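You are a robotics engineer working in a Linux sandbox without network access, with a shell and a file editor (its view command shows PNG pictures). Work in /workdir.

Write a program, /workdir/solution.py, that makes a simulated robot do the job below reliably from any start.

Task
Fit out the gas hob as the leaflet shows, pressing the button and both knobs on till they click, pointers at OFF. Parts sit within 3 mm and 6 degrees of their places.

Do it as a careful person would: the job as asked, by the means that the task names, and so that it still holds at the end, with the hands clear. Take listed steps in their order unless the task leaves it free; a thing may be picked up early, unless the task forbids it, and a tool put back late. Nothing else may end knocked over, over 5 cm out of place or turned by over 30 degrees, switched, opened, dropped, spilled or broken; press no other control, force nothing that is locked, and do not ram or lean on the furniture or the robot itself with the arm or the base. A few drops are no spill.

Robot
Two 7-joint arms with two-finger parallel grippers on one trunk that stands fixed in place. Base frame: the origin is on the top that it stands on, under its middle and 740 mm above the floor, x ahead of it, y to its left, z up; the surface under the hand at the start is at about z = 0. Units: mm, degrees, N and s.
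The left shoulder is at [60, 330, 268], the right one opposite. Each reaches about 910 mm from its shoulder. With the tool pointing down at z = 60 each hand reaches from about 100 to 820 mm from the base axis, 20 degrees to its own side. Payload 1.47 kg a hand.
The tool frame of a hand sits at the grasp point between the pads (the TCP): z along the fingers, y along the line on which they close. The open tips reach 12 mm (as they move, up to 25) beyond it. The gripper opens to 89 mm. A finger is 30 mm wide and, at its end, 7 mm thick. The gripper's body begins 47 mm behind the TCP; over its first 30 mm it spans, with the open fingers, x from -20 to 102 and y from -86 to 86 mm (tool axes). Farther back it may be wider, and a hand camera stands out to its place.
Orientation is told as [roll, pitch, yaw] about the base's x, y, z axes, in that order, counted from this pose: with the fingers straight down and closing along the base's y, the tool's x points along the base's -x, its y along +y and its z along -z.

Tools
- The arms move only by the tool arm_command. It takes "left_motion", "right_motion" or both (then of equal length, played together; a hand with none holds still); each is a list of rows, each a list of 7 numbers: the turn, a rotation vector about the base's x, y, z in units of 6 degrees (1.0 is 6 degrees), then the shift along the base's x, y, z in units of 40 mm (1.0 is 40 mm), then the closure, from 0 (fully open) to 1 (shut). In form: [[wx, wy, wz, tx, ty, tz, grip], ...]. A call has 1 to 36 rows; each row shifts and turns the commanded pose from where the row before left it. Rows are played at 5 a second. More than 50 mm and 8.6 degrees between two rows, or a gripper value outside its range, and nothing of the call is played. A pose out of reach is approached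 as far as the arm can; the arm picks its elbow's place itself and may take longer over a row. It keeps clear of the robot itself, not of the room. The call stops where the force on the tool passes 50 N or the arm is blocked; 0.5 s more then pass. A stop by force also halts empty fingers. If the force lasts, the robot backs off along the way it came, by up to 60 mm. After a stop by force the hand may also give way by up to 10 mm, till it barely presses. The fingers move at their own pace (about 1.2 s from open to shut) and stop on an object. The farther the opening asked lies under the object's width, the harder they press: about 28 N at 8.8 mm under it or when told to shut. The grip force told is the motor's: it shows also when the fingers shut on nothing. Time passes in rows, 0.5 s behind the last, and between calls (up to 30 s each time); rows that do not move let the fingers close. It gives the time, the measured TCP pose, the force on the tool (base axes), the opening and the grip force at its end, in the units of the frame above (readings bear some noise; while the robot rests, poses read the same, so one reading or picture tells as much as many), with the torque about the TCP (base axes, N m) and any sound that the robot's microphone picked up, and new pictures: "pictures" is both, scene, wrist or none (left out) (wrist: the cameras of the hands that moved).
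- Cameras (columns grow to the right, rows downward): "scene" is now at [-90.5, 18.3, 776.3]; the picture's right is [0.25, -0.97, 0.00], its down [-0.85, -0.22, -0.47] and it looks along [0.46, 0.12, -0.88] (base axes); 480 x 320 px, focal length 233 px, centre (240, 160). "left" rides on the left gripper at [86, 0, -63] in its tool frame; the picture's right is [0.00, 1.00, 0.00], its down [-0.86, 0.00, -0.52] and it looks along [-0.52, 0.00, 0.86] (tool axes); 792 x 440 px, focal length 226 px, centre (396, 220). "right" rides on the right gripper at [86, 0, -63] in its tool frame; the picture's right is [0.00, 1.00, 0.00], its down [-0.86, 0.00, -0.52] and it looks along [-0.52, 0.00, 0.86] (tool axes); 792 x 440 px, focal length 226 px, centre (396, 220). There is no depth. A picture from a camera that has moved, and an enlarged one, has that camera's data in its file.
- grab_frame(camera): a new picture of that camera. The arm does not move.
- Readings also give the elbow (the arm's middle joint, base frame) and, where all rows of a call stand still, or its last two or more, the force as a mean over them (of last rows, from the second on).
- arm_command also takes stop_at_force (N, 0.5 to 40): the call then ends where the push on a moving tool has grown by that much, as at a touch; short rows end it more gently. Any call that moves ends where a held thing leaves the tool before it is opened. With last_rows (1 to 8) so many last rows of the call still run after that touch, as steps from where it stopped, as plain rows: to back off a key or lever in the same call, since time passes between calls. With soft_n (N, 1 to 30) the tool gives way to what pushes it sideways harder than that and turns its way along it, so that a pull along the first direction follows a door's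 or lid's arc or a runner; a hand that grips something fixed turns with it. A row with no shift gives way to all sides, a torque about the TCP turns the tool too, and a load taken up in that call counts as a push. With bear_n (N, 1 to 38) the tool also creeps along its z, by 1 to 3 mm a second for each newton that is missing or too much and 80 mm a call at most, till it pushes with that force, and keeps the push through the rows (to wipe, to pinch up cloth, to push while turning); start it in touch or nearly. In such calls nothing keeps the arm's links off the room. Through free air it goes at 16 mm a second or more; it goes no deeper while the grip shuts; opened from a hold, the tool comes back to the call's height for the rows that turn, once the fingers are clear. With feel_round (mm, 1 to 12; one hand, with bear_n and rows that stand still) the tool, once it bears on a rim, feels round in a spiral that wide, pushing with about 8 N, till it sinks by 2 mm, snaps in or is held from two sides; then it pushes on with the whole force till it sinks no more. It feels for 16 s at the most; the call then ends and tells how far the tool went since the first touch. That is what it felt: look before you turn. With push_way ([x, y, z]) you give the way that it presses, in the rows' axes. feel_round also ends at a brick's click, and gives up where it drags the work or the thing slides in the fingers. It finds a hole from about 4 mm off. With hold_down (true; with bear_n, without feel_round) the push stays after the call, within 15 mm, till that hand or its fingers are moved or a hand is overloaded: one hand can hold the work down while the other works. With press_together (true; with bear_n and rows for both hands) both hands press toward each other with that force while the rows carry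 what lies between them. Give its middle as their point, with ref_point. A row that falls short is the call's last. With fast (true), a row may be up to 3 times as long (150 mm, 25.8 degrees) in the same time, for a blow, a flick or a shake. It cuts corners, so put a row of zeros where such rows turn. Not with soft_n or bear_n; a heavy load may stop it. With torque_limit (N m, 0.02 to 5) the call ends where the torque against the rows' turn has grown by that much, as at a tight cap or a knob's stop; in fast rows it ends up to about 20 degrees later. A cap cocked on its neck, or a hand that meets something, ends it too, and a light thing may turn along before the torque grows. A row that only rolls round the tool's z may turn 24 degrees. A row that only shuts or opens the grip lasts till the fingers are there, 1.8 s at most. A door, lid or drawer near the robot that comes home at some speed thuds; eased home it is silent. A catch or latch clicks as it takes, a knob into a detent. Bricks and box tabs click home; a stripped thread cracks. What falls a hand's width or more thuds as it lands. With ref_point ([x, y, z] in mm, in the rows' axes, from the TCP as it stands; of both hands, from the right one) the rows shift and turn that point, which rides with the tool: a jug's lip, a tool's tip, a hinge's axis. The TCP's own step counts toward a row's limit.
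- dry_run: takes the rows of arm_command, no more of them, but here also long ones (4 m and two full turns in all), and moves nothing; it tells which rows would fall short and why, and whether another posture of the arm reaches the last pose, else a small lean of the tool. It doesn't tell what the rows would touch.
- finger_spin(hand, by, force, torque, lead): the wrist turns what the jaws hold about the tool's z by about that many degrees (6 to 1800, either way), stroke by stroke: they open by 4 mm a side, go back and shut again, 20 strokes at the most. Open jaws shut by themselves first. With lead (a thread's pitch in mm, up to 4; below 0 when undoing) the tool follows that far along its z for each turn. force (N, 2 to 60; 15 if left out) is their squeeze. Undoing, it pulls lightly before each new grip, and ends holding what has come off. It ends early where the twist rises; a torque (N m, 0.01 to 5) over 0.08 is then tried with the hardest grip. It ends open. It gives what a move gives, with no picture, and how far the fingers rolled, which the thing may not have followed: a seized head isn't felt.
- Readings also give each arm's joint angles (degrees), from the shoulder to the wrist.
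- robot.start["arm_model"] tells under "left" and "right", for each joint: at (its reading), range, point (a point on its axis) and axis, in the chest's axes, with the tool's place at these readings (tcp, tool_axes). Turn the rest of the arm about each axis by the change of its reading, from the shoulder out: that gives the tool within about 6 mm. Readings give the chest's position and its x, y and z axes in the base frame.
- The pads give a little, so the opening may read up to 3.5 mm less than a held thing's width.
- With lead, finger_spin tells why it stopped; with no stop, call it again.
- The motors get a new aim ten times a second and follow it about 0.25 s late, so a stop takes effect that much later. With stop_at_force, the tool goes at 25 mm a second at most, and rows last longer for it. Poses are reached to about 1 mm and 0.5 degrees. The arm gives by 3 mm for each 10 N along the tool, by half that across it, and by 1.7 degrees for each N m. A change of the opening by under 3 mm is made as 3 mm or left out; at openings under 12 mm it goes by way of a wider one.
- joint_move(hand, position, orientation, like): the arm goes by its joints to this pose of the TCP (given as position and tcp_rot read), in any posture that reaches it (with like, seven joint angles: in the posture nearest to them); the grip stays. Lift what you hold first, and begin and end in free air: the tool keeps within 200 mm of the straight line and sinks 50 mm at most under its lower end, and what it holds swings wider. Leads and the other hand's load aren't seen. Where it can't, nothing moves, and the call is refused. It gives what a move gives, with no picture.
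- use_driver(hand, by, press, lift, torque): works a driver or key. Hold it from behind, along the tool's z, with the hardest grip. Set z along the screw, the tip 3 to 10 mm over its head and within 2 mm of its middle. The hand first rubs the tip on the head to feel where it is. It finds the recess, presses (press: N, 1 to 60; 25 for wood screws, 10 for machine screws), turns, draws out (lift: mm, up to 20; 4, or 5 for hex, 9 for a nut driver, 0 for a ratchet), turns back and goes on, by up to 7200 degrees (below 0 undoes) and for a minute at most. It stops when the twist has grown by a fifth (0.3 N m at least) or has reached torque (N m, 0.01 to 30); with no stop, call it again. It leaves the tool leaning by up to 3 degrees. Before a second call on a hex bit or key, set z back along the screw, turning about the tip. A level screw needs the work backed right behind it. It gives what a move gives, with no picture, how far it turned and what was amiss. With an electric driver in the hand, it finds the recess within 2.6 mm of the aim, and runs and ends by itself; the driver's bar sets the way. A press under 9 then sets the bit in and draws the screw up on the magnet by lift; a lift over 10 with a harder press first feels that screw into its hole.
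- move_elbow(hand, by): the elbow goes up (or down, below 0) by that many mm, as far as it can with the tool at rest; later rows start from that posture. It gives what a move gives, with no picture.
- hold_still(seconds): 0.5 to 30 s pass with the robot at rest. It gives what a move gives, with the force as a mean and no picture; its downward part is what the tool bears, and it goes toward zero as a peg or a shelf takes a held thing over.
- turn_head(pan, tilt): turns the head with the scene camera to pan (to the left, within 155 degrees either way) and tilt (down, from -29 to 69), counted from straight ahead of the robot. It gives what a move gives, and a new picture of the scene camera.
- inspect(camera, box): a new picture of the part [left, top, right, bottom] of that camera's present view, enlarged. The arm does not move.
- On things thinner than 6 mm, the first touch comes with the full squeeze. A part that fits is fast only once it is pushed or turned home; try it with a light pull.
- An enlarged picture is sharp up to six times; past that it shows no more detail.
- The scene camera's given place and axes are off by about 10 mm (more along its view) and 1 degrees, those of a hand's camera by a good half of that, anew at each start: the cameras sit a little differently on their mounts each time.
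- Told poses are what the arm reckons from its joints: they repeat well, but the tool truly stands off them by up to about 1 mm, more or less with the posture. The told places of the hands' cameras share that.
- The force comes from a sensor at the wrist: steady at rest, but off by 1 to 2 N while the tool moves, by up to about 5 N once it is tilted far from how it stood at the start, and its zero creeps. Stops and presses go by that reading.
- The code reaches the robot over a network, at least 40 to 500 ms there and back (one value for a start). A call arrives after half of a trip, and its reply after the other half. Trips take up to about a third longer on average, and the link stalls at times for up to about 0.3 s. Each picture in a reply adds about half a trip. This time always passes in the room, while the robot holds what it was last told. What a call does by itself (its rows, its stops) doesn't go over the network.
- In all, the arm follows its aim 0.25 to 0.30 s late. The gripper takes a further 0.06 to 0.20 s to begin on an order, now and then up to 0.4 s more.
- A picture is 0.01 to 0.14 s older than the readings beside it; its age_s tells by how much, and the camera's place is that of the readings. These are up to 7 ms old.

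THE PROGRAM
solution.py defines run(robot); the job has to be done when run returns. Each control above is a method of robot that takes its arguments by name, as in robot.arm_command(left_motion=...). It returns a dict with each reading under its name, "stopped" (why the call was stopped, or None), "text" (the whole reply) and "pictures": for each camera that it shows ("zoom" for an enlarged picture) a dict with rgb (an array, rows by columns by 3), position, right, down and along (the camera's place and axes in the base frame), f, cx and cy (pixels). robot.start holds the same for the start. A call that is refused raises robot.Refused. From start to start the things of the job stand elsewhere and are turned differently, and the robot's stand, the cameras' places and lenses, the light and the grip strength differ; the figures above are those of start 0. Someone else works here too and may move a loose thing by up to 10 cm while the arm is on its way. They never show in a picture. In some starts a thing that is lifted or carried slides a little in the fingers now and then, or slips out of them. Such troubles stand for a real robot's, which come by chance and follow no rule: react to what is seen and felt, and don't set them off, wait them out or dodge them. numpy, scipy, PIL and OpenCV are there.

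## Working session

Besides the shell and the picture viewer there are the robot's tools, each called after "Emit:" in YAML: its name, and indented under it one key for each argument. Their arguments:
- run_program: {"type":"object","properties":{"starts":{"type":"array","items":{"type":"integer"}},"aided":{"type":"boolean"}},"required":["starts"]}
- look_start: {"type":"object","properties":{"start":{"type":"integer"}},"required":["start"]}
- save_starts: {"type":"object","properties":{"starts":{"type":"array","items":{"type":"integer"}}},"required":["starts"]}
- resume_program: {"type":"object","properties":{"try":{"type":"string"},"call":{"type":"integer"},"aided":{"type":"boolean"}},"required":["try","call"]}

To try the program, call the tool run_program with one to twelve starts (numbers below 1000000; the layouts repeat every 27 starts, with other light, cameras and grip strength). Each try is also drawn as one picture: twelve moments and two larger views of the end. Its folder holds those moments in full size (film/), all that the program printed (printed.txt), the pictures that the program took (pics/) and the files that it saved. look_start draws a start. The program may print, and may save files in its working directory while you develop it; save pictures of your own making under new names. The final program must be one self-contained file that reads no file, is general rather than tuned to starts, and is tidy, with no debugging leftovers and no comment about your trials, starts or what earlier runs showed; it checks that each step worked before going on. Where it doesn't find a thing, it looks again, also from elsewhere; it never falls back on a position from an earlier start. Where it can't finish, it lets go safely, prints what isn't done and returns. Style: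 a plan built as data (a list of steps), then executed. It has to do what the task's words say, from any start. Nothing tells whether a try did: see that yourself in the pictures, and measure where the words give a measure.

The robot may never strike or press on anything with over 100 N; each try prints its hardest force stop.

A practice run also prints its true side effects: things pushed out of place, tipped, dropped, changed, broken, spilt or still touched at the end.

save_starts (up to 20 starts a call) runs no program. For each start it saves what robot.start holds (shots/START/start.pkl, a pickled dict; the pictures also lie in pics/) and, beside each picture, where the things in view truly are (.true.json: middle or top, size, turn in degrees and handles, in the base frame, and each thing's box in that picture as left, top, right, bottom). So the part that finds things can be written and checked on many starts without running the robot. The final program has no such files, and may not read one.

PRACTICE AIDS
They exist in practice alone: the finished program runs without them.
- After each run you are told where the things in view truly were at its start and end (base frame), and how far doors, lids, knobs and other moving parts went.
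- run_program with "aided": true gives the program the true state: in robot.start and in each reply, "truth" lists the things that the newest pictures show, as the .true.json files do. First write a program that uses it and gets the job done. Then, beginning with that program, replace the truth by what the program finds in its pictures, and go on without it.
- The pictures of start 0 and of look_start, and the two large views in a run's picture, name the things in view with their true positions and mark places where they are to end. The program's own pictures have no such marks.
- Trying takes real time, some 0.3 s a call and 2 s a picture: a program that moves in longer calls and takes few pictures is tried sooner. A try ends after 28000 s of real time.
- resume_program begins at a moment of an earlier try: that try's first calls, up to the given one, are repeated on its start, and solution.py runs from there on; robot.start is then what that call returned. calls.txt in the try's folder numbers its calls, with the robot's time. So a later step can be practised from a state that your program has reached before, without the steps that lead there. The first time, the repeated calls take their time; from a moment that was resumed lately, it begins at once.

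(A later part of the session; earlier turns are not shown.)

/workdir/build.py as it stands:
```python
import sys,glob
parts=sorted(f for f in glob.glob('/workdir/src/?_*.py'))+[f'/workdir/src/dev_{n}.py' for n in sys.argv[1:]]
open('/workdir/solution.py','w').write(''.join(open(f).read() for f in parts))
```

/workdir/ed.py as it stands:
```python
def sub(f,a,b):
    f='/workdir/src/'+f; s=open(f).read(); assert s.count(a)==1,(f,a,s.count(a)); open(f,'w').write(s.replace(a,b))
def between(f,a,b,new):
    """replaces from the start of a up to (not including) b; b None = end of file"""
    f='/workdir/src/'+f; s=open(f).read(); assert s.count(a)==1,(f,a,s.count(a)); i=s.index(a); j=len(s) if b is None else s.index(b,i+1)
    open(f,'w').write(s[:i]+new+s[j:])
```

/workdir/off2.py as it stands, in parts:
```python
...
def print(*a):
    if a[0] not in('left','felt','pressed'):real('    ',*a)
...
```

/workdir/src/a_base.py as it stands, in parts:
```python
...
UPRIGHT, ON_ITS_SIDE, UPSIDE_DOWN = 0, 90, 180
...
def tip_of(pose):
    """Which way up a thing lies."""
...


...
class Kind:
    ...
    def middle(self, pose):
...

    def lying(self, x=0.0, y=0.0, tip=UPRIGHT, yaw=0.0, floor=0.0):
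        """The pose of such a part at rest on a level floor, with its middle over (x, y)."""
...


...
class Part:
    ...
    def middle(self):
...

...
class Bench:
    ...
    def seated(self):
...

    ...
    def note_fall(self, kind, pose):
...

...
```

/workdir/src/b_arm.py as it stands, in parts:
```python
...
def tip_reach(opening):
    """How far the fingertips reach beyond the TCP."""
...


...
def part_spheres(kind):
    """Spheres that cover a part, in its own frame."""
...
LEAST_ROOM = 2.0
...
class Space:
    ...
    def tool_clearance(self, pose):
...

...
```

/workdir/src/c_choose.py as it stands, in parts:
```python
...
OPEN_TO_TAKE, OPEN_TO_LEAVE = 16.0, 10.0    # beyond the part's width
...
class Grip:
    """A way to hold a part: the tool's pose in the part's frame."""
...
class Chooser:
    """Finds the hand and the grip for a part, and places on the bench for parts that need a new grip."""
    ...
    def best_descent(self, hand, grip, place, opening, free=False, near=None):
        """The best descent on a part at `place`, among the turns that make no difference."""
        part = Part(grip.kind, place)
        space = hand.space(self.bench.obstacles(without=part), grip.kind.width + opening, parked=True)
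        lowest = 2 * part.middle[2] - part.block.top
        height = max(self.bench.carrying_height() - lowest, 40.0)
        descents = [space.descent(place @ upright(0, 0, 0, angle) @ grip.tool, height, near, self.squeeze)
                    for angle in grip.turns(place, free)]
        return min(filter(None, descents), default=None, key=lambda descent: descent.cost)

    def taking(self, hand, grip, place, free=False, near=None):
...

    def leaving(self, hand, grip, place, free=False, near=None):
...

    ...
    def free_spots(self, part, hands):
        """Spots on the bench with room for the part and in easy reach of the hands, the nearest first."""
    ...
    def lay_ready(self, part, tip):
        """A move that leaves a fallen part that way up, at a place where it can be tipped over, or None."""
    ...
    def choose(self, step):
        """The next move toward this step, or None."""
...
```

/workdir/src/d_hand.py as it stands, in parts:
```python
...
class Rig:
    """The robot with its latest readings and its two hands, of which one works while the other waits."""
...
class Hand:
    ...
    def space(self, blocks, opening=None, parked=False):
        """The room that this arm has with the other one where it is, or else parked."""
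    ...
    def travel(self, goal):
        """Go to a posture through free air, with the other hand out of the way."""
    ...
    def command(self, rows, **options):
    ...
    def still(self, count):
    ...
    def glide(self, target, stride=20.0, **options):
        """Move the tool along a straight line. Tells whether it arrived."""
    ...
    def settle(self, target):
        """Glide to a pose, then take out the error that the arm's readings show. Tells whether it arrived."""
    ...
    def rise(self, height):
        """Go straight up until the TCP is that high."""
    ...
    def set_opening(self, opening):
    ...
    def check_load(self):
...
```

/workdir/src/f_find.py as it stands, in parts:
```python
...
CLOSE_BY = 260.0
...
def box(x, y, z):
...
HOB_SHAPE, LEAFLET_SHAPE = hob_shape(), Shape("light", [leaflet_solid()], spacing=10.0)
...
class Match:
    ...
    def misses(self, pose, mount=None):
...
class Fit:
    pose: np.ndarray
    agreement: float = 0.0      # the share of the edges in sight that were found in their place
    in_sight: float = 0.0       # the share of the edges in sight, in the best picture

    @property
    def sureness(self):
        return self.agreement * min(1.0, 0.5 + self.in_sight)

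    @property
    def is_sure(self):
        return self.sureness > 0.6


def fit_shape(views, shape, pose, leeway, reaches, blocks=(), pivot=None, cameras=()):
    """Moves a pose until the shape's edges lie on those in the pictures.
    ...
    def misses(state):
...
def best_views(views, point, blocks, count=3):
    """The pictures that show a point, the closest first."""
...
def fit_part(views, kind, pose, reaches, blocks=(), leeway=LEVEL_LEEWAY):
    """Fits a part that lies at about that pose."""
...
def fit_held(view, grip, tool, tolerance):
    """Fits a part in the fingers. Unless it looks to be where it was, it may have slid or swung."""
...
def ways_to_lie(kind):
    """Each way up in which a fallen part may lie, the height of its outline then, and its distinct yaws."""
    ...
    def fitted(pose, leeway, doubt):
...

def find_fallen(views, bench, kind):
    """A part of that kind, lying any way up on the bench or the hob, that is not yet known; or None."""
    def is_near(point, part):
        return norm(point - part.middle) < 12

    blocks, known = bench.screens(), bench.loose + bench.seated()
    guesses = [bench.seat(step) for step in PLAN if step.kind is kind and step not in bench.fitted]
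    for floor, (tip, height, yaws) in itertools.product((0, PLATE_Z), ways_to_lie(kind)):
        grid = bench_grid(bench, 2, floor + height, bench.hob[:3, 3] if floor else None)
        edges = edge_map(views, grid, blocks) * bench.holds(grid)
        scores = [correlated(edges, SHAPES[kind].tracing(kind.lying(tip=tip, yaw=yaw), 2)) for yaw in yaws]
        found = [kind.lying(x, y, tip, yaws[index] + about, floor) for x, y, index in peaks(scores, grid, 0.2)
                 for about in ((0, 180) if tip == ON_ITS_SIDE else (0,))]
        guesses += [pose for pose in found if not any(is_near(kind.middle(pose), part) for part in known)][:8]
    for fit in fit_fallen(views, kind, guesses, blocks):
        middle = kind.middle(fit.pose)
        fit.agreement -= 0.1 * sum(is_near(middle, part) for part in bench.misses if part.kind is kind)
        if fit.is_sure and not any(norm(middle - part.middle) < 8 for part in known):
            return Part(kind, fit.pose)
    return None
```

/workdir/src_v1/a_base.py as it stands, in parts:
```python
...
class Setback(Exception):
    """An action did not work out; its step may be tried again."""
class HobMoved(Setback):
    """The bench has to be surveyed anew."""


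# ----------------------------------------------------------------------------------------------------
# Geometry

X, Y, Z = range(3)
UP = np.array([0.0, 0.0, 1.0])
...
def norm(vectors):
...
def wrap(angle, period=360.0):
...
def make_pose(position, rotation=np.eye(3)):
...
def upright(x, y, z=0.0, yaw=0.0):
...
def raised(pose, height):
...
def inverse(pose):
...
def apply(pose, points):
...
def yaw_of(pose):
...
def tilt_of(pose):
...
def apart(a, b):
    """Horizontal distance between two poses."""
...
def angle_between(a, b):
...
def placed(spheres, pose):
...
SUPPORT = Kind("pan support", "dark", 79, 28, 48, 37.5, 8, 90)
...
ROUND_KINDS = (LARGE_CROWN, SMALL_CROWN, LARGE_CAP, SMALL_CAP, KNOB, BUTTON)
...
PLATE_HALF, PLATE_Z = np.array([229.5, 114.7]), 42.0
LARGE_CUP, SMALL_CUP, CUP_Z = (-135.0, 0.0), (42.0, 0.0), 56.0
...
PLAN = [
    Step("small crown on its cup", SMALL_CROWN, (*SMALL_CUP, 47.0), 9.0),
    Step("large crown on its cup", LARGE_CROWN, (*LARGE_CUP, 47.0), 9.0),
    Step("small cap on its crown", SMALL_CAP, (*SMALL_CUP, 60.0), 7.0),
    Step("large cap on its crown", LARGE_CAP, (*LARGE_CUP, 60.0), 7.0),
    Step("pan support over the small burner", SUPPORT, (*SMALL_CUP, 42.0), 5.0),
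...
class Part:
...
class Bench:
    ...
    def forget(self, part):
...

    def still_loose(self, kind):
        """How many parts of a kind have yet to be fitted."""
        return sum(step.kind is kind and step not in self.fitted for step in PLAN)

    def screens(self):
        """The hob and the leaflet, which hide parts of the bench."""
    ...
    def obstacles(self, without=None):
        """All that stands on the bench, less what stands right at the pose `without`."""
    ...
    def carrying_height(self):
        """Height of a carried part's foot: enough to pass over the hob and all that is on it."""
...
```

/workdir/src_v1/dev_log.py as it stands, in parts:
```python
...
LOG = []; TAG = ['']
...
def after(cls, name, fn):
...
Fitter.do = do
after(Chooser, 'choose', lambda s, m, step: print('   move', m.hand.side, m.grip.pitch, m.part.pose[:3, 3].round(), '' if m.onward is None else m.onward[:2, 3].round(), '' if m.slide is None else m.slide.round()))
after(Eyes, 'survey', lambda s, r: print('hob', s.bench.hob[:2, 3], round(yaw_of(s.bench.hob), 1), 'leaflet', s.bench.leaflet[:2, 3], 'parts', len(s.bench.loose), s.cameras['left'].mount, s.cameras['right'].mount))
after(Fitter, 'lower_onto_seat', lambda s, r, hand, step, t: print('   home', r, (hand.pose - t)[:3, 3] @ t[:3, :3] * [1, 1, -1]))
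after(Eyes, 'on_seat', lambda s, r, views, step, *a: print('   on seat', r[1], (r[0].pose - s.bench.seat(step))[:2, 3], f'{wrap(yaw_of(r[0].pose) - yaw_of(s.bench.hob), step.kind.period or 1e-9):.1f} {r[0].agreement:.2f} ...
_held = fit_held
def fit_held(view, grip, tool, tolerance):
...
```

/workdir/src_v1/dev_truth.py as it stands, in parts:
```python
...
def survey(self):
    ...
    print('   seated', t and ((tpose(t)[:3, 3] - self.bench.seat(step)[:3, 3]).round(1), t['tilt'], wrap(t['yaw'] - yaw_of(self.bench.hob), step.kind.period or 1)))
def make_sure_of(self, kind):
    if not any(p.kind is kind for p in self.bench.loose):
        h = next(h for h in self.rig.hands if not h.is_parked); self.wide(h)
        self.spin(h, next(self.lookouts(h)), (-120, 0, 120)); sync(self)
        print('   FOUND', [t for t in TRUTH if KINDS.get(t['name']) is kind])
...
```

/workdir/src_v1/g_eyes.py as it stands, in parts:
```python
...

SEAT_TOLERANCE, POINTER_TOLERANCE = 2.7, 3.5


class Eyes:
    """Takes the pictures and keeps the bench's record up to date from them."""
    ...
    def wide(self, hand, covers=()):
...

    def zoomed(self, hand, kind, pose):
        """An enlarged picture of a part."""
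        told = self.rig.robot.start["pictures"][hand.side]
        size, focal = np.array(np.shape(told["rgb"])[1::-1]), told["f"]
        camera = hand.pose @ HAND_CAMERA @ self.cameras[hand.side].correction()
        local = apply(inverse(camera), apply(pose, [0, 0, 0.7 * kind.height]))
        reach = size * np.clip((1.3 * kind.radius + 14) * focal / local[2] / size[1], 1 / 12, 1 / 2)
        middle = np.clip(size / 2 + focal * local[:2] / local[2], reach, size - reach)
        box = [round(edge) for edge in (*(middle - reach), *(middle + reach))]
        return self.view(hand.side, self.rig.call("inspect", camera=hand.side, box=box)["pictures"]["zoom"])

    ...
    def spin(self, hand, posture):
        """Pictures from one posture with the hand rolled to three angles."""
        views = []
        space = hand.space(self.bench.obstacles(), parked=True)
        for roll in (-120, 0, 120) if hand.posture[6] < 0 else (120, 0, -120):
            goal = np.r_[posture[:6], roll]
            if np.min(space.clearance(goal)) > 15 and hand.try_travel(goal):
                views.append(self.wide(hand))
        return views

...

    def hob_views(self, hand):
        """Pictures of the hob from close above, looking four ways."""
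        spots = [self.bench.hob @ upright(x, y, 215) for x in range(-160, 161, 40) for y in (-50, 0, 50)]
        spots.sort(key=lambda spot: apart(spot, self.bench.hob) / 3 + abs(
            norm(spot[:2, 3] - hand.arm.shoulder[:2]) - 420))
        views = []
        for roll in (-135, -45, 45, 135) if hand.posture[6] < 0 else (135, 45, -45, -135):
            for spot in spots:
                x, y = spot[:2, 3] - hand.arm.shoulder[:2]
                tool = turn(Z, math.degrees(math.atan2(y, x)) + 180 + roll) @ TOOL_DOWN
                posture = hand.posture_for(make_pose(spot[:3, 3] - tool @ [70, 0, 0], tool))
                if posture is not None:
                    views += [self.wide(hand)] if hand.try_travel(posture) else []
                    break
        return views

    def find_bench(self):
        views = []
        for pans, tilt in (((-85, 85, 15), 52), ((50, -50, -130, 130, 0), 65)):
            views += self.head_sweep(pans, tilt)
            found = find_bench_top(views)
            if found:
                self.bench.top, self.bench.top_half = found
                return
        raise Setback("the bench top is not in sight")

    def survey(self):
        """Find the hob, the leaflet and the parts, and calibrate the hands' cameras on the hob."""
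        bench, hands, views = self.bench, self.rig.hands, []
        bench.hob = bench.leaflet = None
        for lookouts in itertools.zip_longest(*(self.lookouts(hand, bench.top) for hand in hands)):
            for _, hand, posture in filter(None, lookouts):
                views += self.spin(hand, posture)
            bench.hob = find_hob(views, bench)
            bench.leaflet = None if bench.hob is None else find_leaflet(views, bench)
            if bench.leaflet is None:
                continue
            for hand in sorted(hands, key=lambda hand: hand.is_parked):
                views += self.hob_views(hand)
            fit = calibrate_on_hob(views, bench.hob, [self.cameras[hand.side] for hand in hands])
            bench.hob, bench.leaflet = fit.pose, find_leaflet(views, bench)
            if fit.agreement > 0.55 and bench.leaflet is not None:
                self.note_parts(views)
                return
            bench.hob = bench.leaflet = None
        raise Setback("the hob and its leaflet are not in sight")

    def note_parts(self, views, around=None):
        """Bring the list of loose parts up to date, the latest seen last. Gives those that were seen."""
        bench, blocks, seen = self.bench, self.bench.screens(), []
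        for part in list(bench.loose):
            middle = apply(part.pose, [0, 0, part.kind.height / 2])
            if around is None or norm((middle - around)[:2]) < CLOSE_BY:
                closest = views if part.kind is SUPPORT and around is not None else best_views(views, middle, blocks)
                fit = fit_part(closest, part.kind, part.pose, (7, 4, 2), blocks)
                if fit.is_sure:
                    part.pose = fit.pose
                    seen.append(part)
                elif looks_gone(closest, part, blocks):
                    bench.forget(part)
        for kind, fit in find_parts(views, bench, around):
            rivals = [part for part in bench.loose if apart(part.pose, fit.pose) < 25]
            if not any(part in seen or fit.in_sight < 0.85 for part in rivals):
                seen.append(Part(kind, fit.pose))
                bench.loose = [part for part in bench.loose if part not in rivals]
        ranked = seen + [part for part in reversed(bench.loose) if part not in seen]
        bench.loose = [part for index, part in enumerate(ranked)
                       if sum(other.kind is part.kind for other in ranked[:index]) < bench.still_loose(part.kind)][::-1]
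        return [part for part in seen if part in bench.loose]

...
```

```bash
cd /workdir && cat > x.py <<'EOF'
from ed import *
g='g_eyes.py'
sub(g,'''SEAT_TOLERANCE, POINTER_TOLERANCE = 2.7, 3.5
''','''SEAT_TOLERANCE = 2.7
POINTER_AIM, POINTER_TOLERANCE = 3.0, 4.8       # before and after the press
''')
between(g,'    def zoomed(','        told = ','''    def zoomed(self, hand, part):
        """An enlarged picture of a part."""
''')
sub(g,'''apply(pose, [0, 0, 0.7 * kind.height]))
        reach = size * np.clip((1.3 * kind.radius + 14)''','''part.middle + 0.2 * part.kind.height * UP)
        reach = size * np.clip((1.3 * part.kind.radius + 14)''')
between(g,'    def hob_views(','        views = []\n        for roll in (-135','''    def close_views(self, hand, area, half=(160, 50)):
        """Pictures from close above an area, by default of the hob's size, looking four ways."""
        spans = [np.linspace(-length, length, 2 * round(length / 45) + 1) for length in half]
        spots = sorted(apply(area, box(*spans, [215])), key=lambda spot: (
            norm(spot[:2] - area[:2, 3]) / 3 + abs(norm(spot[:2] - hand.arm.shoulder[:2]) - 420)))
''')
sub(g,'x, y = spot[:2, 3] - hand','x, y = spot[:2] - hand')
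sub(g,'make_pose(spot[:3, 3] - tool','make_pose(spot - tool')
sub(g,'views += self.hob_views(hand)','views += self.close_views(hand, bench.hob)')
sub(g,'''            middle = apply(part.pose, [0, 0, part.kind.height / 2])
            if around is None or norm((middle - around)[:2]) < CLOSE_BY:
                closest = views if part.kind is SUPPORT and around is not None else best_views(views, middle, blocks)
''','''            if around is None or norm((part.middle - around)[:2]) < CLOSE_BY:
                under_hand = part.kind is SUPPORT and around is not None
                closest = views if under_hand else best_views(views, part.middle, blocks)
''')
between(g,'    def make_sure_of(',None,'''    def search(self, kind):
        """Pictures from place after place, beginning where such a part went missing."""
        bench, hands = self.bench, self.rig.hands
        near = upright(*bench.last_seen.get(kind, bench.top)[:2, 3])
        lookouts = sorted((lookout for hand in hands for lookout in self.lookouts(hand, near)),
                          key=lambda lookout: lookout[0] + 150 * lookout[1].is_parked)
        if kind in bench.fallen:
            hand = min(hands, key=lambda hand: hand.is_parked)
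            yield self.close_views(hand, near, (120, 120))
            yield self.close_views(hand, bench.hob)
        for _, hand, posture in lookouts:
            yield self.spin(hand, posture)

    def look_for(self, kind):
        """Look until a loose part of this kind is known, and any that fell. Tells whether one is."""
        def known():
            return sum(part.kind is kind for part in bench.loose)

        bench = self.bench
        wanted = bench.still_loose(kind) if kind in bench.fallen else 1
        for views in self.search(kind) if known() < wanted else ():
            self.note_parts(views)
            if known() < wanted and kind in bench.fallen:
                bench.loose += filter(None, [find_fallen(views, bench, kind)])
            if known() >= wanted:
                break
        return known() > 0

    def measure_loose(self, hand, part):
        """Measure the part under the hand, and those round it."""
        bench = self.bench
        found = part in self.note_parts([self.wide(hand)], hand.pose[:3, 3])
        if part.kind in bench.fallen and part in bench.loose:
            fits = refit_fallen(self.zoomed(hand, part), part, bench.screens())
            found, part.pose = (True, fits[0].pose) if fits else (False, part.pose)
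        if not found:
            bench.forget(part)
            bench.misses.append(part)
            raise Setback(f"the {part.kind.name} is no longer where it was")

    def measure_held(self, hand, tolerance=0.7):
        """Measure how the part sits in the fingers."""
        grip = hand.held
        fit = fit_held(self.zoomed(hand, hand.load), grip, hand.pose, tolerance)
        if fit.sureness < 0.45:
            raise Setback(f"the {grip.kind.name} does not sit well in the fingers")
        hand.held = Grip(grip.kind, inverse(fit.pose) @ hand.pose)

    def measure_hob(self, hand):
        """Measure the hob from the posture in which the hand is to work on it."""
        covers = [placed(part_spheres(part.kind), part.pose) for part in self.bench.seated() + [hand.load]]
        fit = fit_shape([self.wide(hand, covers)], HOB_SHAPE, self.bench.hob, np.array([3, 3, 1, 0.2, 0.2, 1]),
                        (6, 3, 2, 1.5))
        if fit.agreement < 0.35:
            raise HobMoved("the hob is no longer where it was")
        here = apply(inverse(self.bench.hob), hand.pose[:3, 3] * [1, 1, 0] + CUP_Z * UP)
        self.bench.hob = upright(*apply(fit.pose, here)[:2], 0, yaw_of(fit.pose)) @ upright(*-here[:2])

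    def fit_at_seat(self, views, step):
        """Fits the step's part at its seat. Gives the fit and by how much the part is shifted and turned."""
        seat, period = self.bench.seat(step), step.kind.period
        fit = fit_part(views, step.kind, seat, (8, 5, 3, 1.5))
        return fit, apart(fit.pose, seat), abs(wrap(yaw_of(inverse(seat) @ fit.pose), period)) if period else 0

    def check_seated(self, hand, step, most_turn):
        """Look at a part that was let go. One that is not on its seat counts as loose again."""
        fit, shifted, turned = self.fit_at_seat([self.zoomed(hand, Part(step.kind, self.bench.seat(step)))], step)
        if fit.sureness < 0.45 or shifted > SEAT_TOLERANCE or turned > most_turn:
            self.bench.undo(step, fit.pose if fit.is_sure else None)
            raise Setback(f"the {step.kind.name} is not on its seat")

    def look_over(self, hand):
        """Look the hob over and undo the steps whose parts have left their seats. Caps hide the crowns."""
        views = self.close_views(hand, self.bench.hob)
        for step, part in list(zip(self.bench.fitted, self.bench.seated())):
            closest = best_views(views, part.middle, ())
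            fit, shifted, _ = self.fit_at_seat(closest, step)
            if closest and step.kind.colour != "light" and (fit.agreement < 0.35 or shifted > 5):
                self.bench.undo(step)


''')
sub('a_base.py','''    def still_loose(''','''    def undo(self, step, pose=None):
        """The step's part counts as loose again: at that pose, or else to be looked for."""
        self.fitted.remove(step)
        self.note_fall(step.kind, self.seat(step))
        if pose is not None:
            self.loose.append(Part(step.kind, pose))

    def still_loose(''')
sub('a_base.py','''    @property
    def block(self):
        kind, (x, y, z), axis = self.kind, self.middle, self.pose[:3, 2]
        top = z + abs(axis[2]) * kind.height / 2 + norm(axis[:2]) * kind.radius
        if kind is SUPPORT:''','''    @property
    def lowest(self):
        axis = self.pose[:3, 2]
        return self.middle[2] - abs(axis[2]) * self.kind.height / 2 - norm(axis[:2]) * self.kind.radius

    @property
    def block(self):
        kind, (x, y, z) = self.kind, self.middle
        top = 2 * z - self.lowest
        if kind is SUPPORT:''')
sub('c_choose.py','''        lowest = 2 * part.middle[2] - part.block.top
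        height = max(self.bench.carrying_height() - lowest, 40.0)''','''        height = max(self.bench.carrying_height() - part.lowest, 40.0)''')
sub('f_find.py','''def find_fallen(''','''def refit_fallen(view, part, blocks):
    """Fits of a fallen part in a close picture, whichever way up it was thought to lie."""
    floor = PLATE_Z if part.middle[2] > PLATE_Z else 0
    guesses = [part.kind.lying(*part.middle[:2], tip, yaw, floor)
               for tip, _, yaws in ways_to_lie(part.kind) for yaw in yaws]
    return fit_fallen([view], part.kind, [part.pose] + guesses, blocks)


def find_fallen(''')
EOF
python3 x.py && cat > src/h_work.py <<'EOF'
# ----------------------------------------------------------------------------------------------------
# Doing the steps

TRIES_PER_STEP = 20
LOW_HOVER = 30.0
SEATED_WITHIN = 1.8
PRESS_FORCES = (20, 30, 40, 40)


class Fitter:
    def __init__(self, robot):
        self.bench = Bench()
        self.rig = Rig(robot, self.bench)
        self.eyes = Eyes(self.rig)
        self.chooser = Chooser(self.bench, self.rig.hands)

    def approach(self, move):
        """Come down over the part in two stages, looking at it each time. Gives the way down to the grip."""
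        hand, part = move.hand, move.part
        hand.set_opening(part.kind.width + OPEN_TO_TAKE)
        for _ in range(4):
            descent = self.chooser.taking(hand, move.grip, part.pose, near=None if hand.is_parked else hand.posture)
            if descent is None:
                raise Setback(f"the {part.kind.name} needs another grip")
            hand.travel(descent.hover)
            for height in (LOW_HOVER, 0):
                before = part.pose
                self.eyes.measure_loose(hand, part)
                pose = followed(descent.pose, before, part)
                room = hand.space(self.bench.obstacles(without=part)).tool_clearance(pose)
                if apart(pose, descent.pose) > 12 or angle_between(pose, descent.pose) > 10 or room < LEAST_ROOM:
                    break
                descent.pose = pose
                if not height:
                    return descent
                if not hand.glide(raised(pose, descent.height)) or not hand.glide(raised(pose, height)):
                    hand.failed.append(descent.hover)
                    break
            hand.rise(descent.pose[2, 3] + descent.height)
        raise Setback(f"the hand does not get down to the {part.kind.name}")

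    def grasp(self, move):
        hand, kind = move.hand, move.part.kind
        descent = self.approach(move)
        there = hand.glide(raised(descent.pose, LOW_HOVER)) and hand.glide(descent.pose, 5, stop_at_force=6)
        if there:
            hand.set_opening(0)
        else:
            hand.failed.append(descent.hover)
        if not there or abs(hand.opening - kind.width) > 4.5:
            hand.set_opening(kind.width + OPEN_TO_TAKE)
            self.bench.fallen.add(kind)
            raise Setback(f"the fingers did not get hold of the {kind.name}")
        return descent

    def take(self, move):
        hand, part = move.hand, move.part
        descent, is_upright = self.grasp(move), tip_of(part.pose) == UPRIGHT
        self.bench.forget(part)
        hand.held = Grip(part.kind, inverse(part.pose) @ hand.pose)
        if is_upright:
            self.eyes.measure_held(hand, tolerance=3)
        hand.glide(raised(descent.pose, descent.height), 12)
        if is_upright:
            self.eyes.measure_held(hand)

    def let_go(self, hand, width, height):
        hand.held = None
        hand.set_opening(width + OPEN_TO_LEAVE)
        hand.rise(height)

    def slide(self, move):
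        hand, part = move.hand, move.part
        descent = self.grasp(move)
        start = hand.pose
        hand.glide(make_pose(move.slide + 2 * UP) @ hand.aim, 5, stop_at_force=12)
        part.pose = make_pose((hand.pose[:3, 3] - start[:3, 3]) * [1, 1, 0]) @ part.pose
        self.let_go(hand, part.kind.width + 6, descent.pose[2, 3] + descent.height)

    def bring_over(self, hand, place, free):
        """Carry the held part over a place; gives the way down and the pose that the part is to have."""
        descent = self.chooser.leaving(hand, hand.held, place, free, hand.posture)
        if descent is None:
            raise Setback(f"the {hand.held.kind.name} cannot be put there with this grip")
        hand.travel(descent.hover)
        return descent, make_pose(place[:3, 3], (descent.pose @ inverse(hand.held.tool))[:3, :3])

    def put_down(self, hand, place):
        kind = hand.held.kind
        descent, place = self.bring_over(hand, place, free=True)
        hand.glide(raised(descent.pose, -4), 4, stop_at_force=3)
        self.bench.loose.append(Part(kind, place))
        self.let_go(hand, kind.width, descent.pose[2, 3] + descent.height)

    def put_away(self, hand):
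        """Set the held part down upright on the nearest free spot, or else on what is under it."""
        part = hand.load
        self.bench.fallen.add(part.kind)
        hand.rise(hand.aim[2, 3] + self.bench.carrying_height() - part.lowest)
        for spot in self.chooser.free_spots(part, [hand])[:20]:
            if self.chooser.leaving(hand, hand.held, part.kind.lying(*spot), free=True):
                return self.put_down(hand, part.kind.lying(*spot))
        return self.lower_and_let_go(hand)

    def lower_and_let_go(self, hand):
        part, height = hand.load, hand.aim[2, 3]
        self.bench.note_fall(part.kind, part.pose)
        hand.glide(raised(hand.aim, -height), 5, stop_at_force=3)
        self.let_go(hand, part.kind.width, height)

    def lower_onto_seat(self, hand, step, target):
        """Lower the part until it bears, feeling for the seat if it catches. Tells whether it sank home."""
        def is_home():
            return hand.pose[2, 3] - target[2, 3] < SEATED_WITHIN

        heavy = step.kind is SUPPORT
        if not hand.settle(raised(target, step.lead + 3)):
            return False
        hand.glide(raised(hand.aim, -step.lead - 9), 2, stop_at_force=10 if heavy else 5)
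        if not is_home():
            hand.command(hand.still(2), bear_n=12 if heavy else 8, feel_round=4)
            hand.aim = hand.pose
            hand.check_load()
        return is_home()

    def fit(self, hand, step):
        """Put the held part on its seat and let go."""
        for _ in range(3):
            descent, place = self.bring_over(hand, self.bench.seat(step), free=False)
            on_hob, top = inverse(self.bench.hob) @ place, descent.pose[2, 3] + descent.height
            self.eyes.measure_held(hand)
            if hand.glide(raised(self.bench.hob @ on_hob @ hand.held.tool, step.lead + 14), 12):
                self.eyes.measure_hob(hand)
                self.eyes.measure_held(hand)
                if self.lower_onto_seat(hand, step, self.bench.hob @ on_hob @ hand.held.tool):
                    self.bench.fitted.append(step)
                    self.let_go(hand, step.kind.width, top)
                    return self.eyes.check_seated(hand, step, POINTER_AIM)
            else:
                hand.failed.append(descent.hover)
            hand.rise(top)
        raise Setback(f"the {step.kind.name} does not go onto its seat")

    def press(self, hand, step, clicks_before):
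        """Press a seated part with the shut fingertips until it has clicked."""
        seat, top = self.bench.seat(step), step.seat[2] + step.kind.height + tip_reach(0)
        over, height = make_pose([*seat[:2, 3], top], hand.aim[:3, :3]), hand.aim[2, 3]
        hand.set_opening(0)
        for force in PRESS_FORCES:
            if self.rig.clicks > clicks_before:
                break
            hand.glide(raised(over, 6))
            hand.glide(raised(over, -20), 1, stop_at_force=force)
        hand.rise(height)
        self.eyes.check_seated(hand, step, POINTER_TOLERANCE)
        if self.rig.clicks == clicks_before:
            self.bench.undo(step, seat)
            raise Setback(f"the {step.kind.name} did not click")

    def next_move(self, step):
        """The next move toward a step. If there is none, its parts are looked for anew."""
        for _ in range(3):
            move = self.eyes.look_for(step.kind) and self.chooser.choose(step)
            if move:
                return move
            self.bench.fallen.add(step.kind)
            for part in [part for part in self.bench.loose if part.kind is step.kind]:
                self.bench.forget(part)
                self.bench.misses.append(part)
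        raise DeadEnd(f"no {step.kind.name} is in sight and in reach")

    def advance(self, step):
        """Make the next move toward a step."""
        move = self.next_move(step)
        if move.slide is not None:
            return self.slide(move)
        self.take(move)
        if move.onward is not None:
            return self.put_down(move.hand, move.onward)
        clicks = self.rig.clicks
        self.fit(move.hand, step)
        return self.press(move.hand, step, clicks) if step.press else None

    def clear_hands(self):
        """Put down what is held and lift the hands clear of everything."""
        for hand in self.rig.hands:
            for release in (self.put_away, self.lower_and_let_go):
                try:
                    if hand.held:
                        release(hand)
                except Setback as setback:
                    print(setback)
            hand.rise(self.bench.carrying_height() + 40)

    def do(self, step):
        for _ in range(TRIES_PER_STEP):
            try:
                self.advance(step)
            except Setback as setback:
                print(f"{step.label}: {setback}")
                self.clear_hands()
                if isinstance(setback, HobMoved):
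                    self.eyes.survey()
            if step in self.bench.fitted:
                return
        raise DeadEnd(f"giving up on this step: {step.label}")

    def work_through(self, plan):
        """Carry out the plan, look the hob over, and do again what has come undone."""
        self.eyes.find_bench()
        self.eyes.survey()
        for _ in range(3):
            steps = [step for step in plan if step not in self.bench.fitted]
            for step in steps:
                self.do(step)
            if steps:
                self.eyes.look_over(min(self.rig.hands, key=lambda hand: hand.is_parked))


def followed(tool, before, part):
    """The tool's pose, moved along with a part that was thought to lie at `before`."""
    spin = yaw_of(inverse(before) @ part.pose)
    needless = spin - wrap(spin, part.kind.period) if part.kind.period else spin
    return part.pose @ upright(0, 0, 0, -needless) @ inverse(before) @ tool


def run(robot):
    fitter = Fitter(robot)
    try:
        fitter.work_through(PLAN)
    except (DeadEnd, Setback, robot.Refused) as trouble:
        print(trouble)
    fitter.clear_hands()
    undone = [step.label for step in PLAN if step not in fitter.bench.fitted]
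    print("Not done: " + "; ".join(undone) if undone else "The hob is fitted out.")
EOF
cat > x.py <<'EOF'
from ed import *
sub('a_base.py','''    """The bench has to be surveyed anew."""
''','''    """The bench has to be surveyed anew."""


class DeadEnd(Exception):
    """The job cannot be finished."""
''')
sub('g_eyes.py','raise Setback("the bench top is not in sight")','raise DeadEnd("the bench top is not in sight")')
sub('g_eyes.py','raise Setback("the hob and its leaflet','raise DeadEnd("the hob and its leaflet')
d='dev_log.py'
between(d,"after(Chooser, 'choose'","after(Eyes, 'survey'","""def tilt_of(p): return math.degrees(math.acos(np.clip(p[2, 2], -1, 1)))
def pitch_of(m): return round(180 - tilt_of(m.part.pose @ m.grip.tool))
after(Chooser, 'choose', lambda s, m, step: print('   NO MOVE') if m is None else print('   move', m.hand.side, pitch_of(m), m.part.middle.round(), '' if m.onward is None else (m.onward[:2, 3].round(), tip_of(m.onward)), '' if m.slide is None else m.slide.round(), *([f'TILT {tilt_of(m.part.pose):.0f}'] if tilt_of(m.part.pose) > 1 else []), *([f'SQUEEZE {s.squeeze}'] if s.squeeze else [])))
_ff = fit_fallen
def fit_fallen(views, kind, guesses, blocks):
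    fits = _ff(views, kind, guesses, blocks); shown = []
    for f in fits:
        key = (tip_of(f.pose), *(kind.middle(f.pose)[:2] / 20).round())
        if key not in [k for k, _ in shown]: shown.append((key, f))
    print('   fallen pic', len(LOG) - 1, len(views), *[f'{kind.middle(f.pose).round()} tilt {tilt_of(f.pose):.0f} {f.sureness:.2f};' for _, f in shown[:3]])
    return fits
""")
between(d,"after(Eyes, 'on_seat'","_held = fit_held","""after(Eyes, 'fit_at_seat', lambda s, r, views, step, *a: print('   on seat', bool(r[0].sureness > .6 and r[1] < 1.5 and r[2] < 2) or sys._getframe(2).f_code.co_name == 'look_over' and bool(step.kind.colour == 'light' or r[0].agreement > .5 and r[1] < 3), step.kind.name, f'{r[1]:.1f} mm {r[2]:.1f} deg {r[0].agreement:.2f} {r[0].in_sight:.2f} pic', len(LOG) - 1))
""")
EOF
python3 x.py && python3 build.py log && python3 -c "import solution" && cat p.py data.py src/dev_truth.py src/dev_t.py
```

```text
import glob,sys,time,os
os.environ['OMP_NUM_THREADS']='1'
exec(''.join(open(f).read() for f in sorted(glob.glob('/workdir/src/?_*.py'))))
from data import *
import lay
np.set_printoptions(precision=2,suppress=True,linewidth=170)
KINDS={k.name:k for k in ROUND_KINDS+(SUPPORT,)};KINDS['hob knob']=KNOB
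def tpose(t): return upright(*t['centre'][:2],t['centre'][2]-t['size'][2]/2,t['yaw'])
def pic(e): return dict(e['picture'],rgb=rgb(e))
def runs(*pats): return [r[5:] for p in pats for r in sorted(glob.glob(f'runs/{p}*')) if os.path.exists(r+'/log.pkl')]
def startno(r): return int(r.split('start')[1])
import pickle,json
def cams(r,L):
    C={}
    for k in('scene','left','right'):
        f=f'runs/{r}/pics/000_{k}.png'
        C[k]=Camera(dict(rgb=cv2.imread(f)[...,::-1])) if os.path.exists(f) else Camera(pic(next(e for e in L if e['camera']==k)))
    return C
def mk(e,C,extra=None):
    return View(pic(e),C[e['camera']],e['body'] if extra is None else np.vstack([e['body'],extra]))
def truths(r,name): return [tpose(t) for t in lay.truth(startno(r)) if t['name']==name]
def dp(a,b,period=360): return np.r_[a[:2,3]-b[:2,3],wrap(yaw_of(a)-yaw_of(b),period)]
def draw(view,items,k=2,reach=1.5,box=None):
    im=cv2.resize(np.clip(255*((view.colours-8).clip(0)/255)**.7,0,255).astype('u1'),None,fx=k,fy=k,interpolation=cv2.INTER_CUBIC)
    for shape,pose in items:
        P=shape.edges(apply(inverse(pose),view.eye))[0];W=apply(pose,P);S=view.shows(W)
        m=match_edges(view,shape,pose,reach)
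        for u,s in zip(view.project(W),S):
            if np.abs(u).max()<3000:cv2.circle(im,tuple(((u+.5)*k-.5).round().astype(int)),1,(255,0,0) if s else (0,0,255),-1)
        for u in (m.pixels if m else []):cv2.circle(im,tuple(((u+.5)*k-.5).round().astype(int)),1,(255,255,0),-1)
    return im
CAL=pickle.load(open('v/cal.pkl','rb')) if os.path.exists('v/cal.pkl') else {}
def setup(r):
    L=load(r);C=cams(r,L);c=CAL[r]
    for k in C:C[k].mount=c['mounts'][k]
    return L,C,Bench(c['top'],c['top_half'],c['hob'],c['leaflet'])
def robust(A,y,s=.4):
    w=np.ones(len(y))
    for _ in range(8):
        x=np.linalg.solve((A.T*w)@A+1e-3*np.eye(A.shape[1]),A.T@(w*y));w=1/(1+((y-A@x)/s)**2)**2
    return x,np.median(np.abs(y-A@x)),len(y)
def slopes(m,pose,dirs):
    e=m.misses(pose);W=apply(pose,m.points)
    return e,np.stack([((m.view.project(W+.1*(d@pose[:3,:3].T))-m.view.project(W))*m.normals).sum(1)/.1 for d in dirs],1)
def covers(b,e):
    S=[np.zeros((0,4))];items=[(PLAN[i].kind,b.seat(PLAN[i])) for i in e['fitted']]
    if e['held']:items.append((KINDS[e['held'][0]],e['tool']@inverse(e['held'][1])))
    for k,p in items:s=part_spheres(k);S.append(np.c_[apply(p,s[:,:3]),s[:,3]])
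    return np.vstack(S)
import pickle,glob,cv2,numpy as np
def load(run):
    L=pickle.load(open(f'runs/{run}/log.pkl','rb'));F=[f for f in sorted(glob.glob(f'runs/{run}/pics/*.png'),key=lambda f:int(f.split('/')[-1].split('_')[0])) if '/000_' not in f]
    L=[e for e in L if e['n']>0]
    assert len(F)==len(L),(len(F),len(L))
    for e,f in zip(L,F):e['file']=f;e['run']=run
    return L
def rgb(e): return cv2.imread(e['file'])[...,::-1].copy()
def sheet(ims,cols,out,scale=1):
    ims=[cv2.resize(i,None,fx=scale,fy=scale,interpolation=cv2.INTER_AREA) for i in ims];h=max(i.shape[0] for i in ims);w=max(i.shape[1] for i in ims)
    ims=[np.pad(i,((0,h-i.shape[0]),(0,w-i.shape[1]),(0,0))) for i in ims];ims+=[ims[0]*0]*(-len(ims)%cols)
    cv2.imwrite(out,np.vstack([np.hstack(ims[i:i+cols]) for i in range(0,len(ims),cols)])[...,::-1])


# ======== truth in place of perception
KINDS = {k.name: k for k in ROUND_KINDS + (SUPPORT,)}; KINDS['hob knob'] = KNOB
def tpose(t):
    return upright(*t['centre'][:2], t['centre'][2] - t['size'][2] / 2, t['yaw'])
def sync(self):
    b = self.bench; b.loose = []
    for t in TRUTH:
        if t['name'] == 'gas hob': b.hob = upright(*t['centre'][:2], 0, t['yaw'])
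        elif t['name'] == 'gas hob leaflet': b.leaflet = upright(*t['centre'][:2], 0, t['yaw'] + 180)
    for t in TRUTH:
        if t['name'] in KINDS and not any(s.kind is KINDS[t['name']] and apart(b.seat(s), tpose(t)) < 10 for s in b.fitted): b.loose.append(Part(KINDS[t['name']], tpose(t)))
def survey(self):
    b = self.bench
    b.top, b.top_half = find_bench_top(self.head_sweep((-85, 85, 15)))
    print('top', b.top[:2, 3].round(), round(yaw_of(b.top)), b.top_half.round())
    for h in self.rig.hands: self.spin(h, next(self.lookouts(h)), (-120, 0, 120))
    sync(self)
    print('leaflet in top', apply(inverse(b.top), b.leaflet[:3, 3]).round(), round(wrap(yaw_of(b.leaflet) - yaw_of(b.top))), len(b.loose))
    for h in self.rig.hands[::-1]: self.hob_views(h)
    sync(self)
def near(self, kind, pose):
    ts = [t for t in self.rig.truth or [] if KINDS.get(t['name']) is kind]
    return min(ts, key=lambda t: apart(tpose(t), pose), default=None)
def measure_loose(self, hand, part):
    self.wide(hand); t = near(self, part.kind, part.pose)
    if t is None: print('NOT SEEN'); return
    if apart(tpose(t), part.pose) > 3: print('   MOVED', part.pose[:3, 3].round(), t)
    part.pose = tpose(t)
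def measure_held(self, hand):
    g = hand.held; p = hand.pose @ inverse(g.tool)
    self.zoomed(hand, apply(p, [0, 0, g.kind.height * .8]), g.kind.radius * 1.3 + 12); t = near(self, g.kind, p)
    if t is None: print('HELD NOT SEEN'); return
    d = (tpose(t)[:3, 3] - p[:3, 3]) @ hand.pose[:3, :3]
    if np.abs(d).max() > 1.6 or t['tilt'] > 1: print('   SLID', d.round(1), t['tilt'], t['yaw'], round(yaw_of(p)), hand.opening)
    if np.abs(d).max() > 1.6: p[:3, 3] = tpose(t)[:3, 3]; g.tool = inverse(p) @ hand.pose
def measure_hob(self, hand):
    self.wide(hand)
    for t in self.rig.truth:
        if t['name'] == 'gas hob':
            if apart(tpose(t), self.bench.hob) > .5: print('   HOB MOVED', self.bench.hob[:2, 3], t['centre'], t['yaw'])
            self.bench.hob = upright(*t['centre'][:2], 0, t['yaw'])
def check_seated(self, hand, step):
    self.wide(hand); t = near(self, step.kind, self.bench.seat(step))
    print('   seated', t and ((tpose(t)[:3, 3] - self.bench.seat(step)[:3, 3]).round(1), t['tilt'], wrap(t['yaw'] - yaw_of(self.bench.hob), step.kind.period or 1)))
def make_sure_of(self, kind):
    if not any(p.kind is kind for p in self.bench.loose):
        h = next(h for h in self.rig.hands if not h.is_parked); self.wide(h)
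        self.spin(h, next(self.lookouts(h)), (-120, 0, 120)); sync(self)
        print('   FOUND', [t for t in TRUTH if KINDS.get(t['name']) is kind])
Eyes.survey, Eyes.measure_loose, Eyes.measure_held, Eyes.measure_hob, Eyes.check_seated, Eyes.make_sure_of = survey, measure_loose, measure_held, measure_hob, check_seated, make_sure_of


def run(robot):
    import pickle
    st = pickle.loads(START); st.update(robot.start); robot.start = st
    f = Fitter(robot); h = f.rig.hands[0]; print(h.posture, h.pose[:3, 3], tilt_of(h.pose))
    def jm(q, like=True):
        q = np.array(q, float); q0 = h.posture; pose = h.arm.tool_pose(q); L = np.linspace(q0, q, 12); P = h.arm.frames(L)[1][6]
        a = Rotation.from_matrix(pose[:3, :3] @ TOOL_DOWN).as_euler("xyz", degrees=True)
        try: f.rig.call('joint_move', hand='left', position=pose[:3, 3].tolist(), orientation=a.tolist(), like=q.tolist()); r = h.posture.round()
        except robot.Refused as e: r = 'refused'
        print(q.round(), 'z', P[:, 2].round()[::2], r); return not isinstance(r, str)
    q0 = h.posture; g = np.array([67, 13, -87, 134, 73, 30, 30.])
    jm(g)
    for s in np.arange(.2, 1.01, .2): jm(q0 + s * (g - q0))
    jm(q0)
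START=b'\x80\x04\x95\xed\x06\x00\x00\x00\x00\x00\x00}\x94(\x8c\tarm_model\x94}\x94(\x8c\x04left\x94}\x94(\x8c\x02at\x94]\x94(G\xc0P\xc3\xd7\n=p\xa4G\xc06k\x85\x1e\xb8Q\xecG@A\xea=p\xa3\xd7\nG@^0\xa3\xd7\n=qG@*u\xc2\x8f\\(\xf6G@S\x85\x1e\xb8Q\xeb\x85G@a\xfa\xe1G\xae\x14{e\x8c\x05range\x94]\x94(]\x94(G\xc0e\xe0\x00\x00\x00\x00\x00G@e\xe0\x00\x00\x00\x00\x00e]\x94(G\xc0]\x00\x00\x00\x00\x00\x00G@]\x80\x00\x00\x00\x00\x00e]\x94(G\xc0e\xe0\x00\x00\x00\x00\x00G@e\xe0\x00\x00\x00\x00\x00e]\x94(G\xc0\x08\x00\x00\x00\x00\x00\x00G@f\xa0\x00\x00\x00\x00\x00e]\x94(G\xc0e\xe0\x00\x00\x00\x00\x00G@e\xe0\x00\x00\x00\x00\x00e]\x94(G\xc0W\xc0\x00\x00\x00\x00\x00G@f@\x00\x00\x00\x00\x00e]\x94(G\xc0e\xe0\x00\x00\x00\x00\x00G@e\xe0\x00\x00\x00\x00\x00ee\x8c\x05point\x94]\x94(]\x94(G@N\x00\x00\x00\x00\x00\x00G@t\xa0\x00\x00\x00\x00\x00G\x00\x00\x00\x00\x00\x00\x00\x00e]\x94(G@N\x00\x00\x00\x00\x00\x00G@t\xa0\x00\x00\x00\x00\x00G\x00\x00\x00\x00\x00\x00\x00\x00e]\x94(G@0ffffffG@lc33333G@p\xeefffffe]\x94(G@N\x0c\xcc\xcc\xcc\xcc\xcdG@ol\xcc\xcc\xcc\xcc\xcdG@q\xf1\x99\x99\x99\x99\x9ae]\x94(G@v\x1c\xcc\xcc\xcc\xcc\xcdG@{\xbc\xcc\xcc\xcc\xcc\xcdG@r \x00\x00\x00\x00\x00e]\x94(G@v\x1c\xcc\xcc\xcc\xcc\xcdG@{\xbc\xcc\xcc\xcc\xcc\xcdG@r \x00\x00\x00\x00\x00e]\x94(G@y\xf333333G@~\x88\x00\x00\x00\x00\x00G@h \x00\x00\x00\x00\x00ee\x8c\x04axis\x94]\x94(]\x94(G\x00\x00\x00\x00\x00\x00\x00\x00G\x00\x00\x00\x00\x00\x00\x00\x00G\xbf\xf0\x00\x00\x00\x00\x00\x00e]\x94(G\xbf\xedx\x03F\xdc]dG?\xd8\xf2{\xb2\xfe\xc5mG\x00\x00\x00\x00\x00\x00\x00\x00e]\x94(G?\xc3\x08\x9a\x02u%FG?\xd6z\x0f\x90\x96\xbb\x99G\xbf\xed\x94\xafO\r\x84Me]\x94(G\xbf\xe1$tS\x8e\xf3MG?\xea\x0f\x90\x96\xbb\x98\xc8G?\xcc\x95\x18*\x990\xbee]\x94(G\xbf\xe9J#9\xc0\xeb\xeeG\xbf\xe2s\x81\xd7\xdb\xf4\x88G?\xca\x82@\xb7\x804ne]\x94(G\xbf\xe2\xdd/\x1a\x9f\xbewG?\xe9\xd9\x7fb\xb6\xae}G\xbfF\xf0\x06\x8d\xb8\xba\xc7e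]\x94(G?\x1a6\xe2\xeb\x1cC-G?M}\xbfH\x7f\xcb\x92G?\xf0\x00\x00\x00\x00\x00\x00ee\x8c\x06slides\x94]\x94(\x89\x89\x89\x89\x89\x89\x89e\x8c\x03tcp\x94]\x94(G@y\xf333333G@~\x84\xcc\xcc\xcc\xcc\xcdG@E\x99\x99\x99\x99\x99\x9ae\x8c\ttool_axes\x94]\x94(]\x94(G\xbf\xf0\x00\x00\x00\x00\x00\x00G?C\xa9*0U2aG?\x1a6\xe2\xeb\x1cC-e]\x94(G?C\xa9*0U2aG?\xf0\x00\x00\x00\x00\x00\x00G\xbfM}\xbfH\x7f\xcb\x92e]\x94(G\xbf\x1a6\xe2\xeb\x1cC-G\xbfM}\xbfH\x7f\xcb\x92G\xbf\xf0\x00\x00\x00\x00\x00\x00eeu\x8c\x05right\x94}\x94(h\x05]\x94(G@A\x01G\xae\x14z\xe1G@\'333333G@ \xa8\xf5\xc2\x8f\\)G@W\xa6fffffG\xbf\xfb\xd7\n=p\xa3\xd7G@Ry\x99\x99\x99\x99\x9aG\xc0a*\xe1G\xae\x14{eh\x07]\x94(]\x94(G\xc0e\xe0\x00\x00\x00\x00\x00G@e\xe0\x00\x00\x00\x00\x00e]\x94(G\xc0]\x00\x00\x00\x00\x00\x00G@]\x80\x00\x00\x00\x00\x00e]\x94(G\xc0e\xe0\x00\x00\x00\x00\x00G@e\xe0\x00\x00\x00\x00\x00e]\x94(G\xc0\x08\x00\x00\x00\x00\x00\x00G@f\xa0\x00\x00\x00\x00\x00e]\x94(G\xc0e\xe0\x00\x00\x00\x00\x00G@e\xe0\x00\x00\x00\x00\x00e]\x94(G\xc0W\xc0\x00\x00\x00\x00\x00G@f@\x00\x00\x00\x00\x00e]\x94(G\xc0e\xe0\x00\x00\x00\x00\x00G@e\xe0\x00\x00\x00\x00\x00eeh\x10]\x94(]\x94(G@N\x00\x00\x00\x00\x00\x00G\xc0t\xa0\x00\x00\x00\x00\x00G\x00\x00\x00\x00\x00\x00\x00\x00e]\x94(G@N\x00\x00\x00\x00\x00\x00G\xc0t\xa0\x00\x00\x00\x00\x00G\x00\x00\x00\x00\x00\x00\x00\x00e]\x94(G@[9\x99\x99\x99\x99\x9aG\xc0r\x90\x00\x00\x00\x00\x00G@q\xf0\x00\x00\x00\x00\x00e]\x94(G@bY\x99\x99\x99\x99\x9aG\xc0pd\xcc\xcc\xcc\xcc\xcdG@qI\x99\x99\x99\x99\x9ae]\x94(G@yc33333G\xc0:\x80\x00\x00\x00\x00\x00G@p\x0333333e]\x94(G@yc33333G\xc0:\x80\x00\x00\x00\x00\x00G@p\x0333333e]\x94(G@|\xe1\x99\x99\x99\x99\x9aG@9\x00\x00\x00\x00\x00\x00G@c\xe6fffffeeh\x19]\x94(]\x94(G\x00\x00\x00\x00\x00\x00\x00\x00G\x00\x00\x00\x00\x00\x00\x00\x00G?\xf0\x00\x00\x00\x00\x00\x00e]\x94(G\xbf\xe1\xe5\xc9\x1d\x14\xe3\xbdG?\xea\x86YJ\xf4\xf0\xd8G\x00\x00\x00\x00\x00\x00\x00\x00e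]\x94(G?\xc5Vl\xf4\x1f!-G?\xbc\xcc\xcc\xcc\xcc\xcc\xcdG?\xefX\xe2\x19e+\xd4e]\x94(G\xbf\xe5y\xa6\xb5\x0b\x0f(G?\xe7\xb4\xa23\x9c\x0e\xbfG?\x9d\xccc\xf1A \\e]\x94(G?\xe6\x9dIQ\x82\xa9\x93G?\xe4\xd5\xcf\xaa\xcd\x9e\x84G\xbf\xd1\xb8\xba\xc7\x10\xcb)e]\x94(G\xbf\xe5\xae\xe61\xf8\xa0\x90G?\xe7\x897K\xc6\xa7\xf0G\xbf\x1a6\xe2\xeb\x1cC-e]\x94(G?3\xa9*0U2aG?*6\xe2\xeb\x1cC-G\xbf\xf0\x00\x00\x00\x00\x00\x00eeh"]\x94(\x89\x89\x89\x89\x89\x89\x89eh$]\x94(G@|\xe333333G@9\x19\x99\x99\x99\x99\x9aG@"\xcc\xcc\xcc\xcc\xcc\xcdeh&]\x94(]\x94(G\xbf\xf0\x00\x00\x00\x00\x00\x00G?\x1a6\xe2\xeb\x1cC-G\xbf3\xa9*0U2ae]\x94(G?\x1a6\xe2\xeb\x1cC-G?\xf0\x00\x00\x00\x00\x00\x00G?*6\xe2\xeb\x1cC-e]\x94(G?3\xa9*0U2aG?*6\xe2\xeb\x1cC-G\xbf\xf0\x00\x00\x00\x00\x00\x00eeuu\x8c\x0echest position\x94]\x94(G?\xb9\x99\x99\x99\x99\x99\x9aG\xbf\xb9\x99\x99\x99\x99\x99\x9aG@p\xbefffffeu.'
```

```bash
cd /workdir && rm src/dev_t.py src/dev_truth.py && cat > src/dev_flip.py <<'EOF'


# ======== harness: lay the round parts on their sides or upside down first
_survey = Eyes.survey
def truth_near(rig, part):
    ts = [t for t in getattr(rig, 'truth', None) or [] if 'centre' in t and norm(np.array(t['centre']) - part.middle) < 60]
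    return [(t['centre'], t.get('tilt'), t.get('yaw')) for t in ts[:1]]
after(Eyes, 'measure_loose', lambda s, r, hand, part: part.kind in s.bench.fallen and print('      truth', truth_near(s.rig, part)))
def work_through(self, plan):
    global ways_to_lie
    self.eyes.find_bench(); self.eyes.survey(); real = ways_to_lie
    for kind in ROUND_KINDS:
        self.bench.fallen.add(kind)
        part = next((p for p in self.bench.loose if p.kind is kind), None)
        print('== flip', kind.name, 'call', self.rig.n); TAG[0] = 'flip ' + kind.name
        try:
            for tip in (ON_ITS_SIDE, UPSIDE_DOWN, None):
                ways_to_lie = lambda k: [w for w in real(k) if w[0] == tip_of(part.pose)]
                move = self.chooser.lay_ready(part, tip or ON_ITS_SIDE)
                print('   flip', tip, move and (move.hand.side, pitch_of(move), move.onward[:3, 3].round()))
                if move is None: break
                if tip is None:
                    self.approach(move); self.clear_hands(); break
                self.take(move); self.put_down(move.hand, move.onward); part = self.bench.loose[-1]
        except Setback as s:
            print('SETBACK', s); self.clear_hands()
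    ways_to_lie = real
    hand = min(self.rig.hands, key=lambda h: h.is_parked); TAG[0] = 'after'
    for _, h, posture in self.eyes.lookouts(hand, self.bench.top)[:2]: self.eyes.spin(h, posture)
    print('END call', self.rig.n)
Fitter.work_through = work_through
EOF
python3 build.py log flip && python3 -c "import solution"
```

```text
(no output)
```

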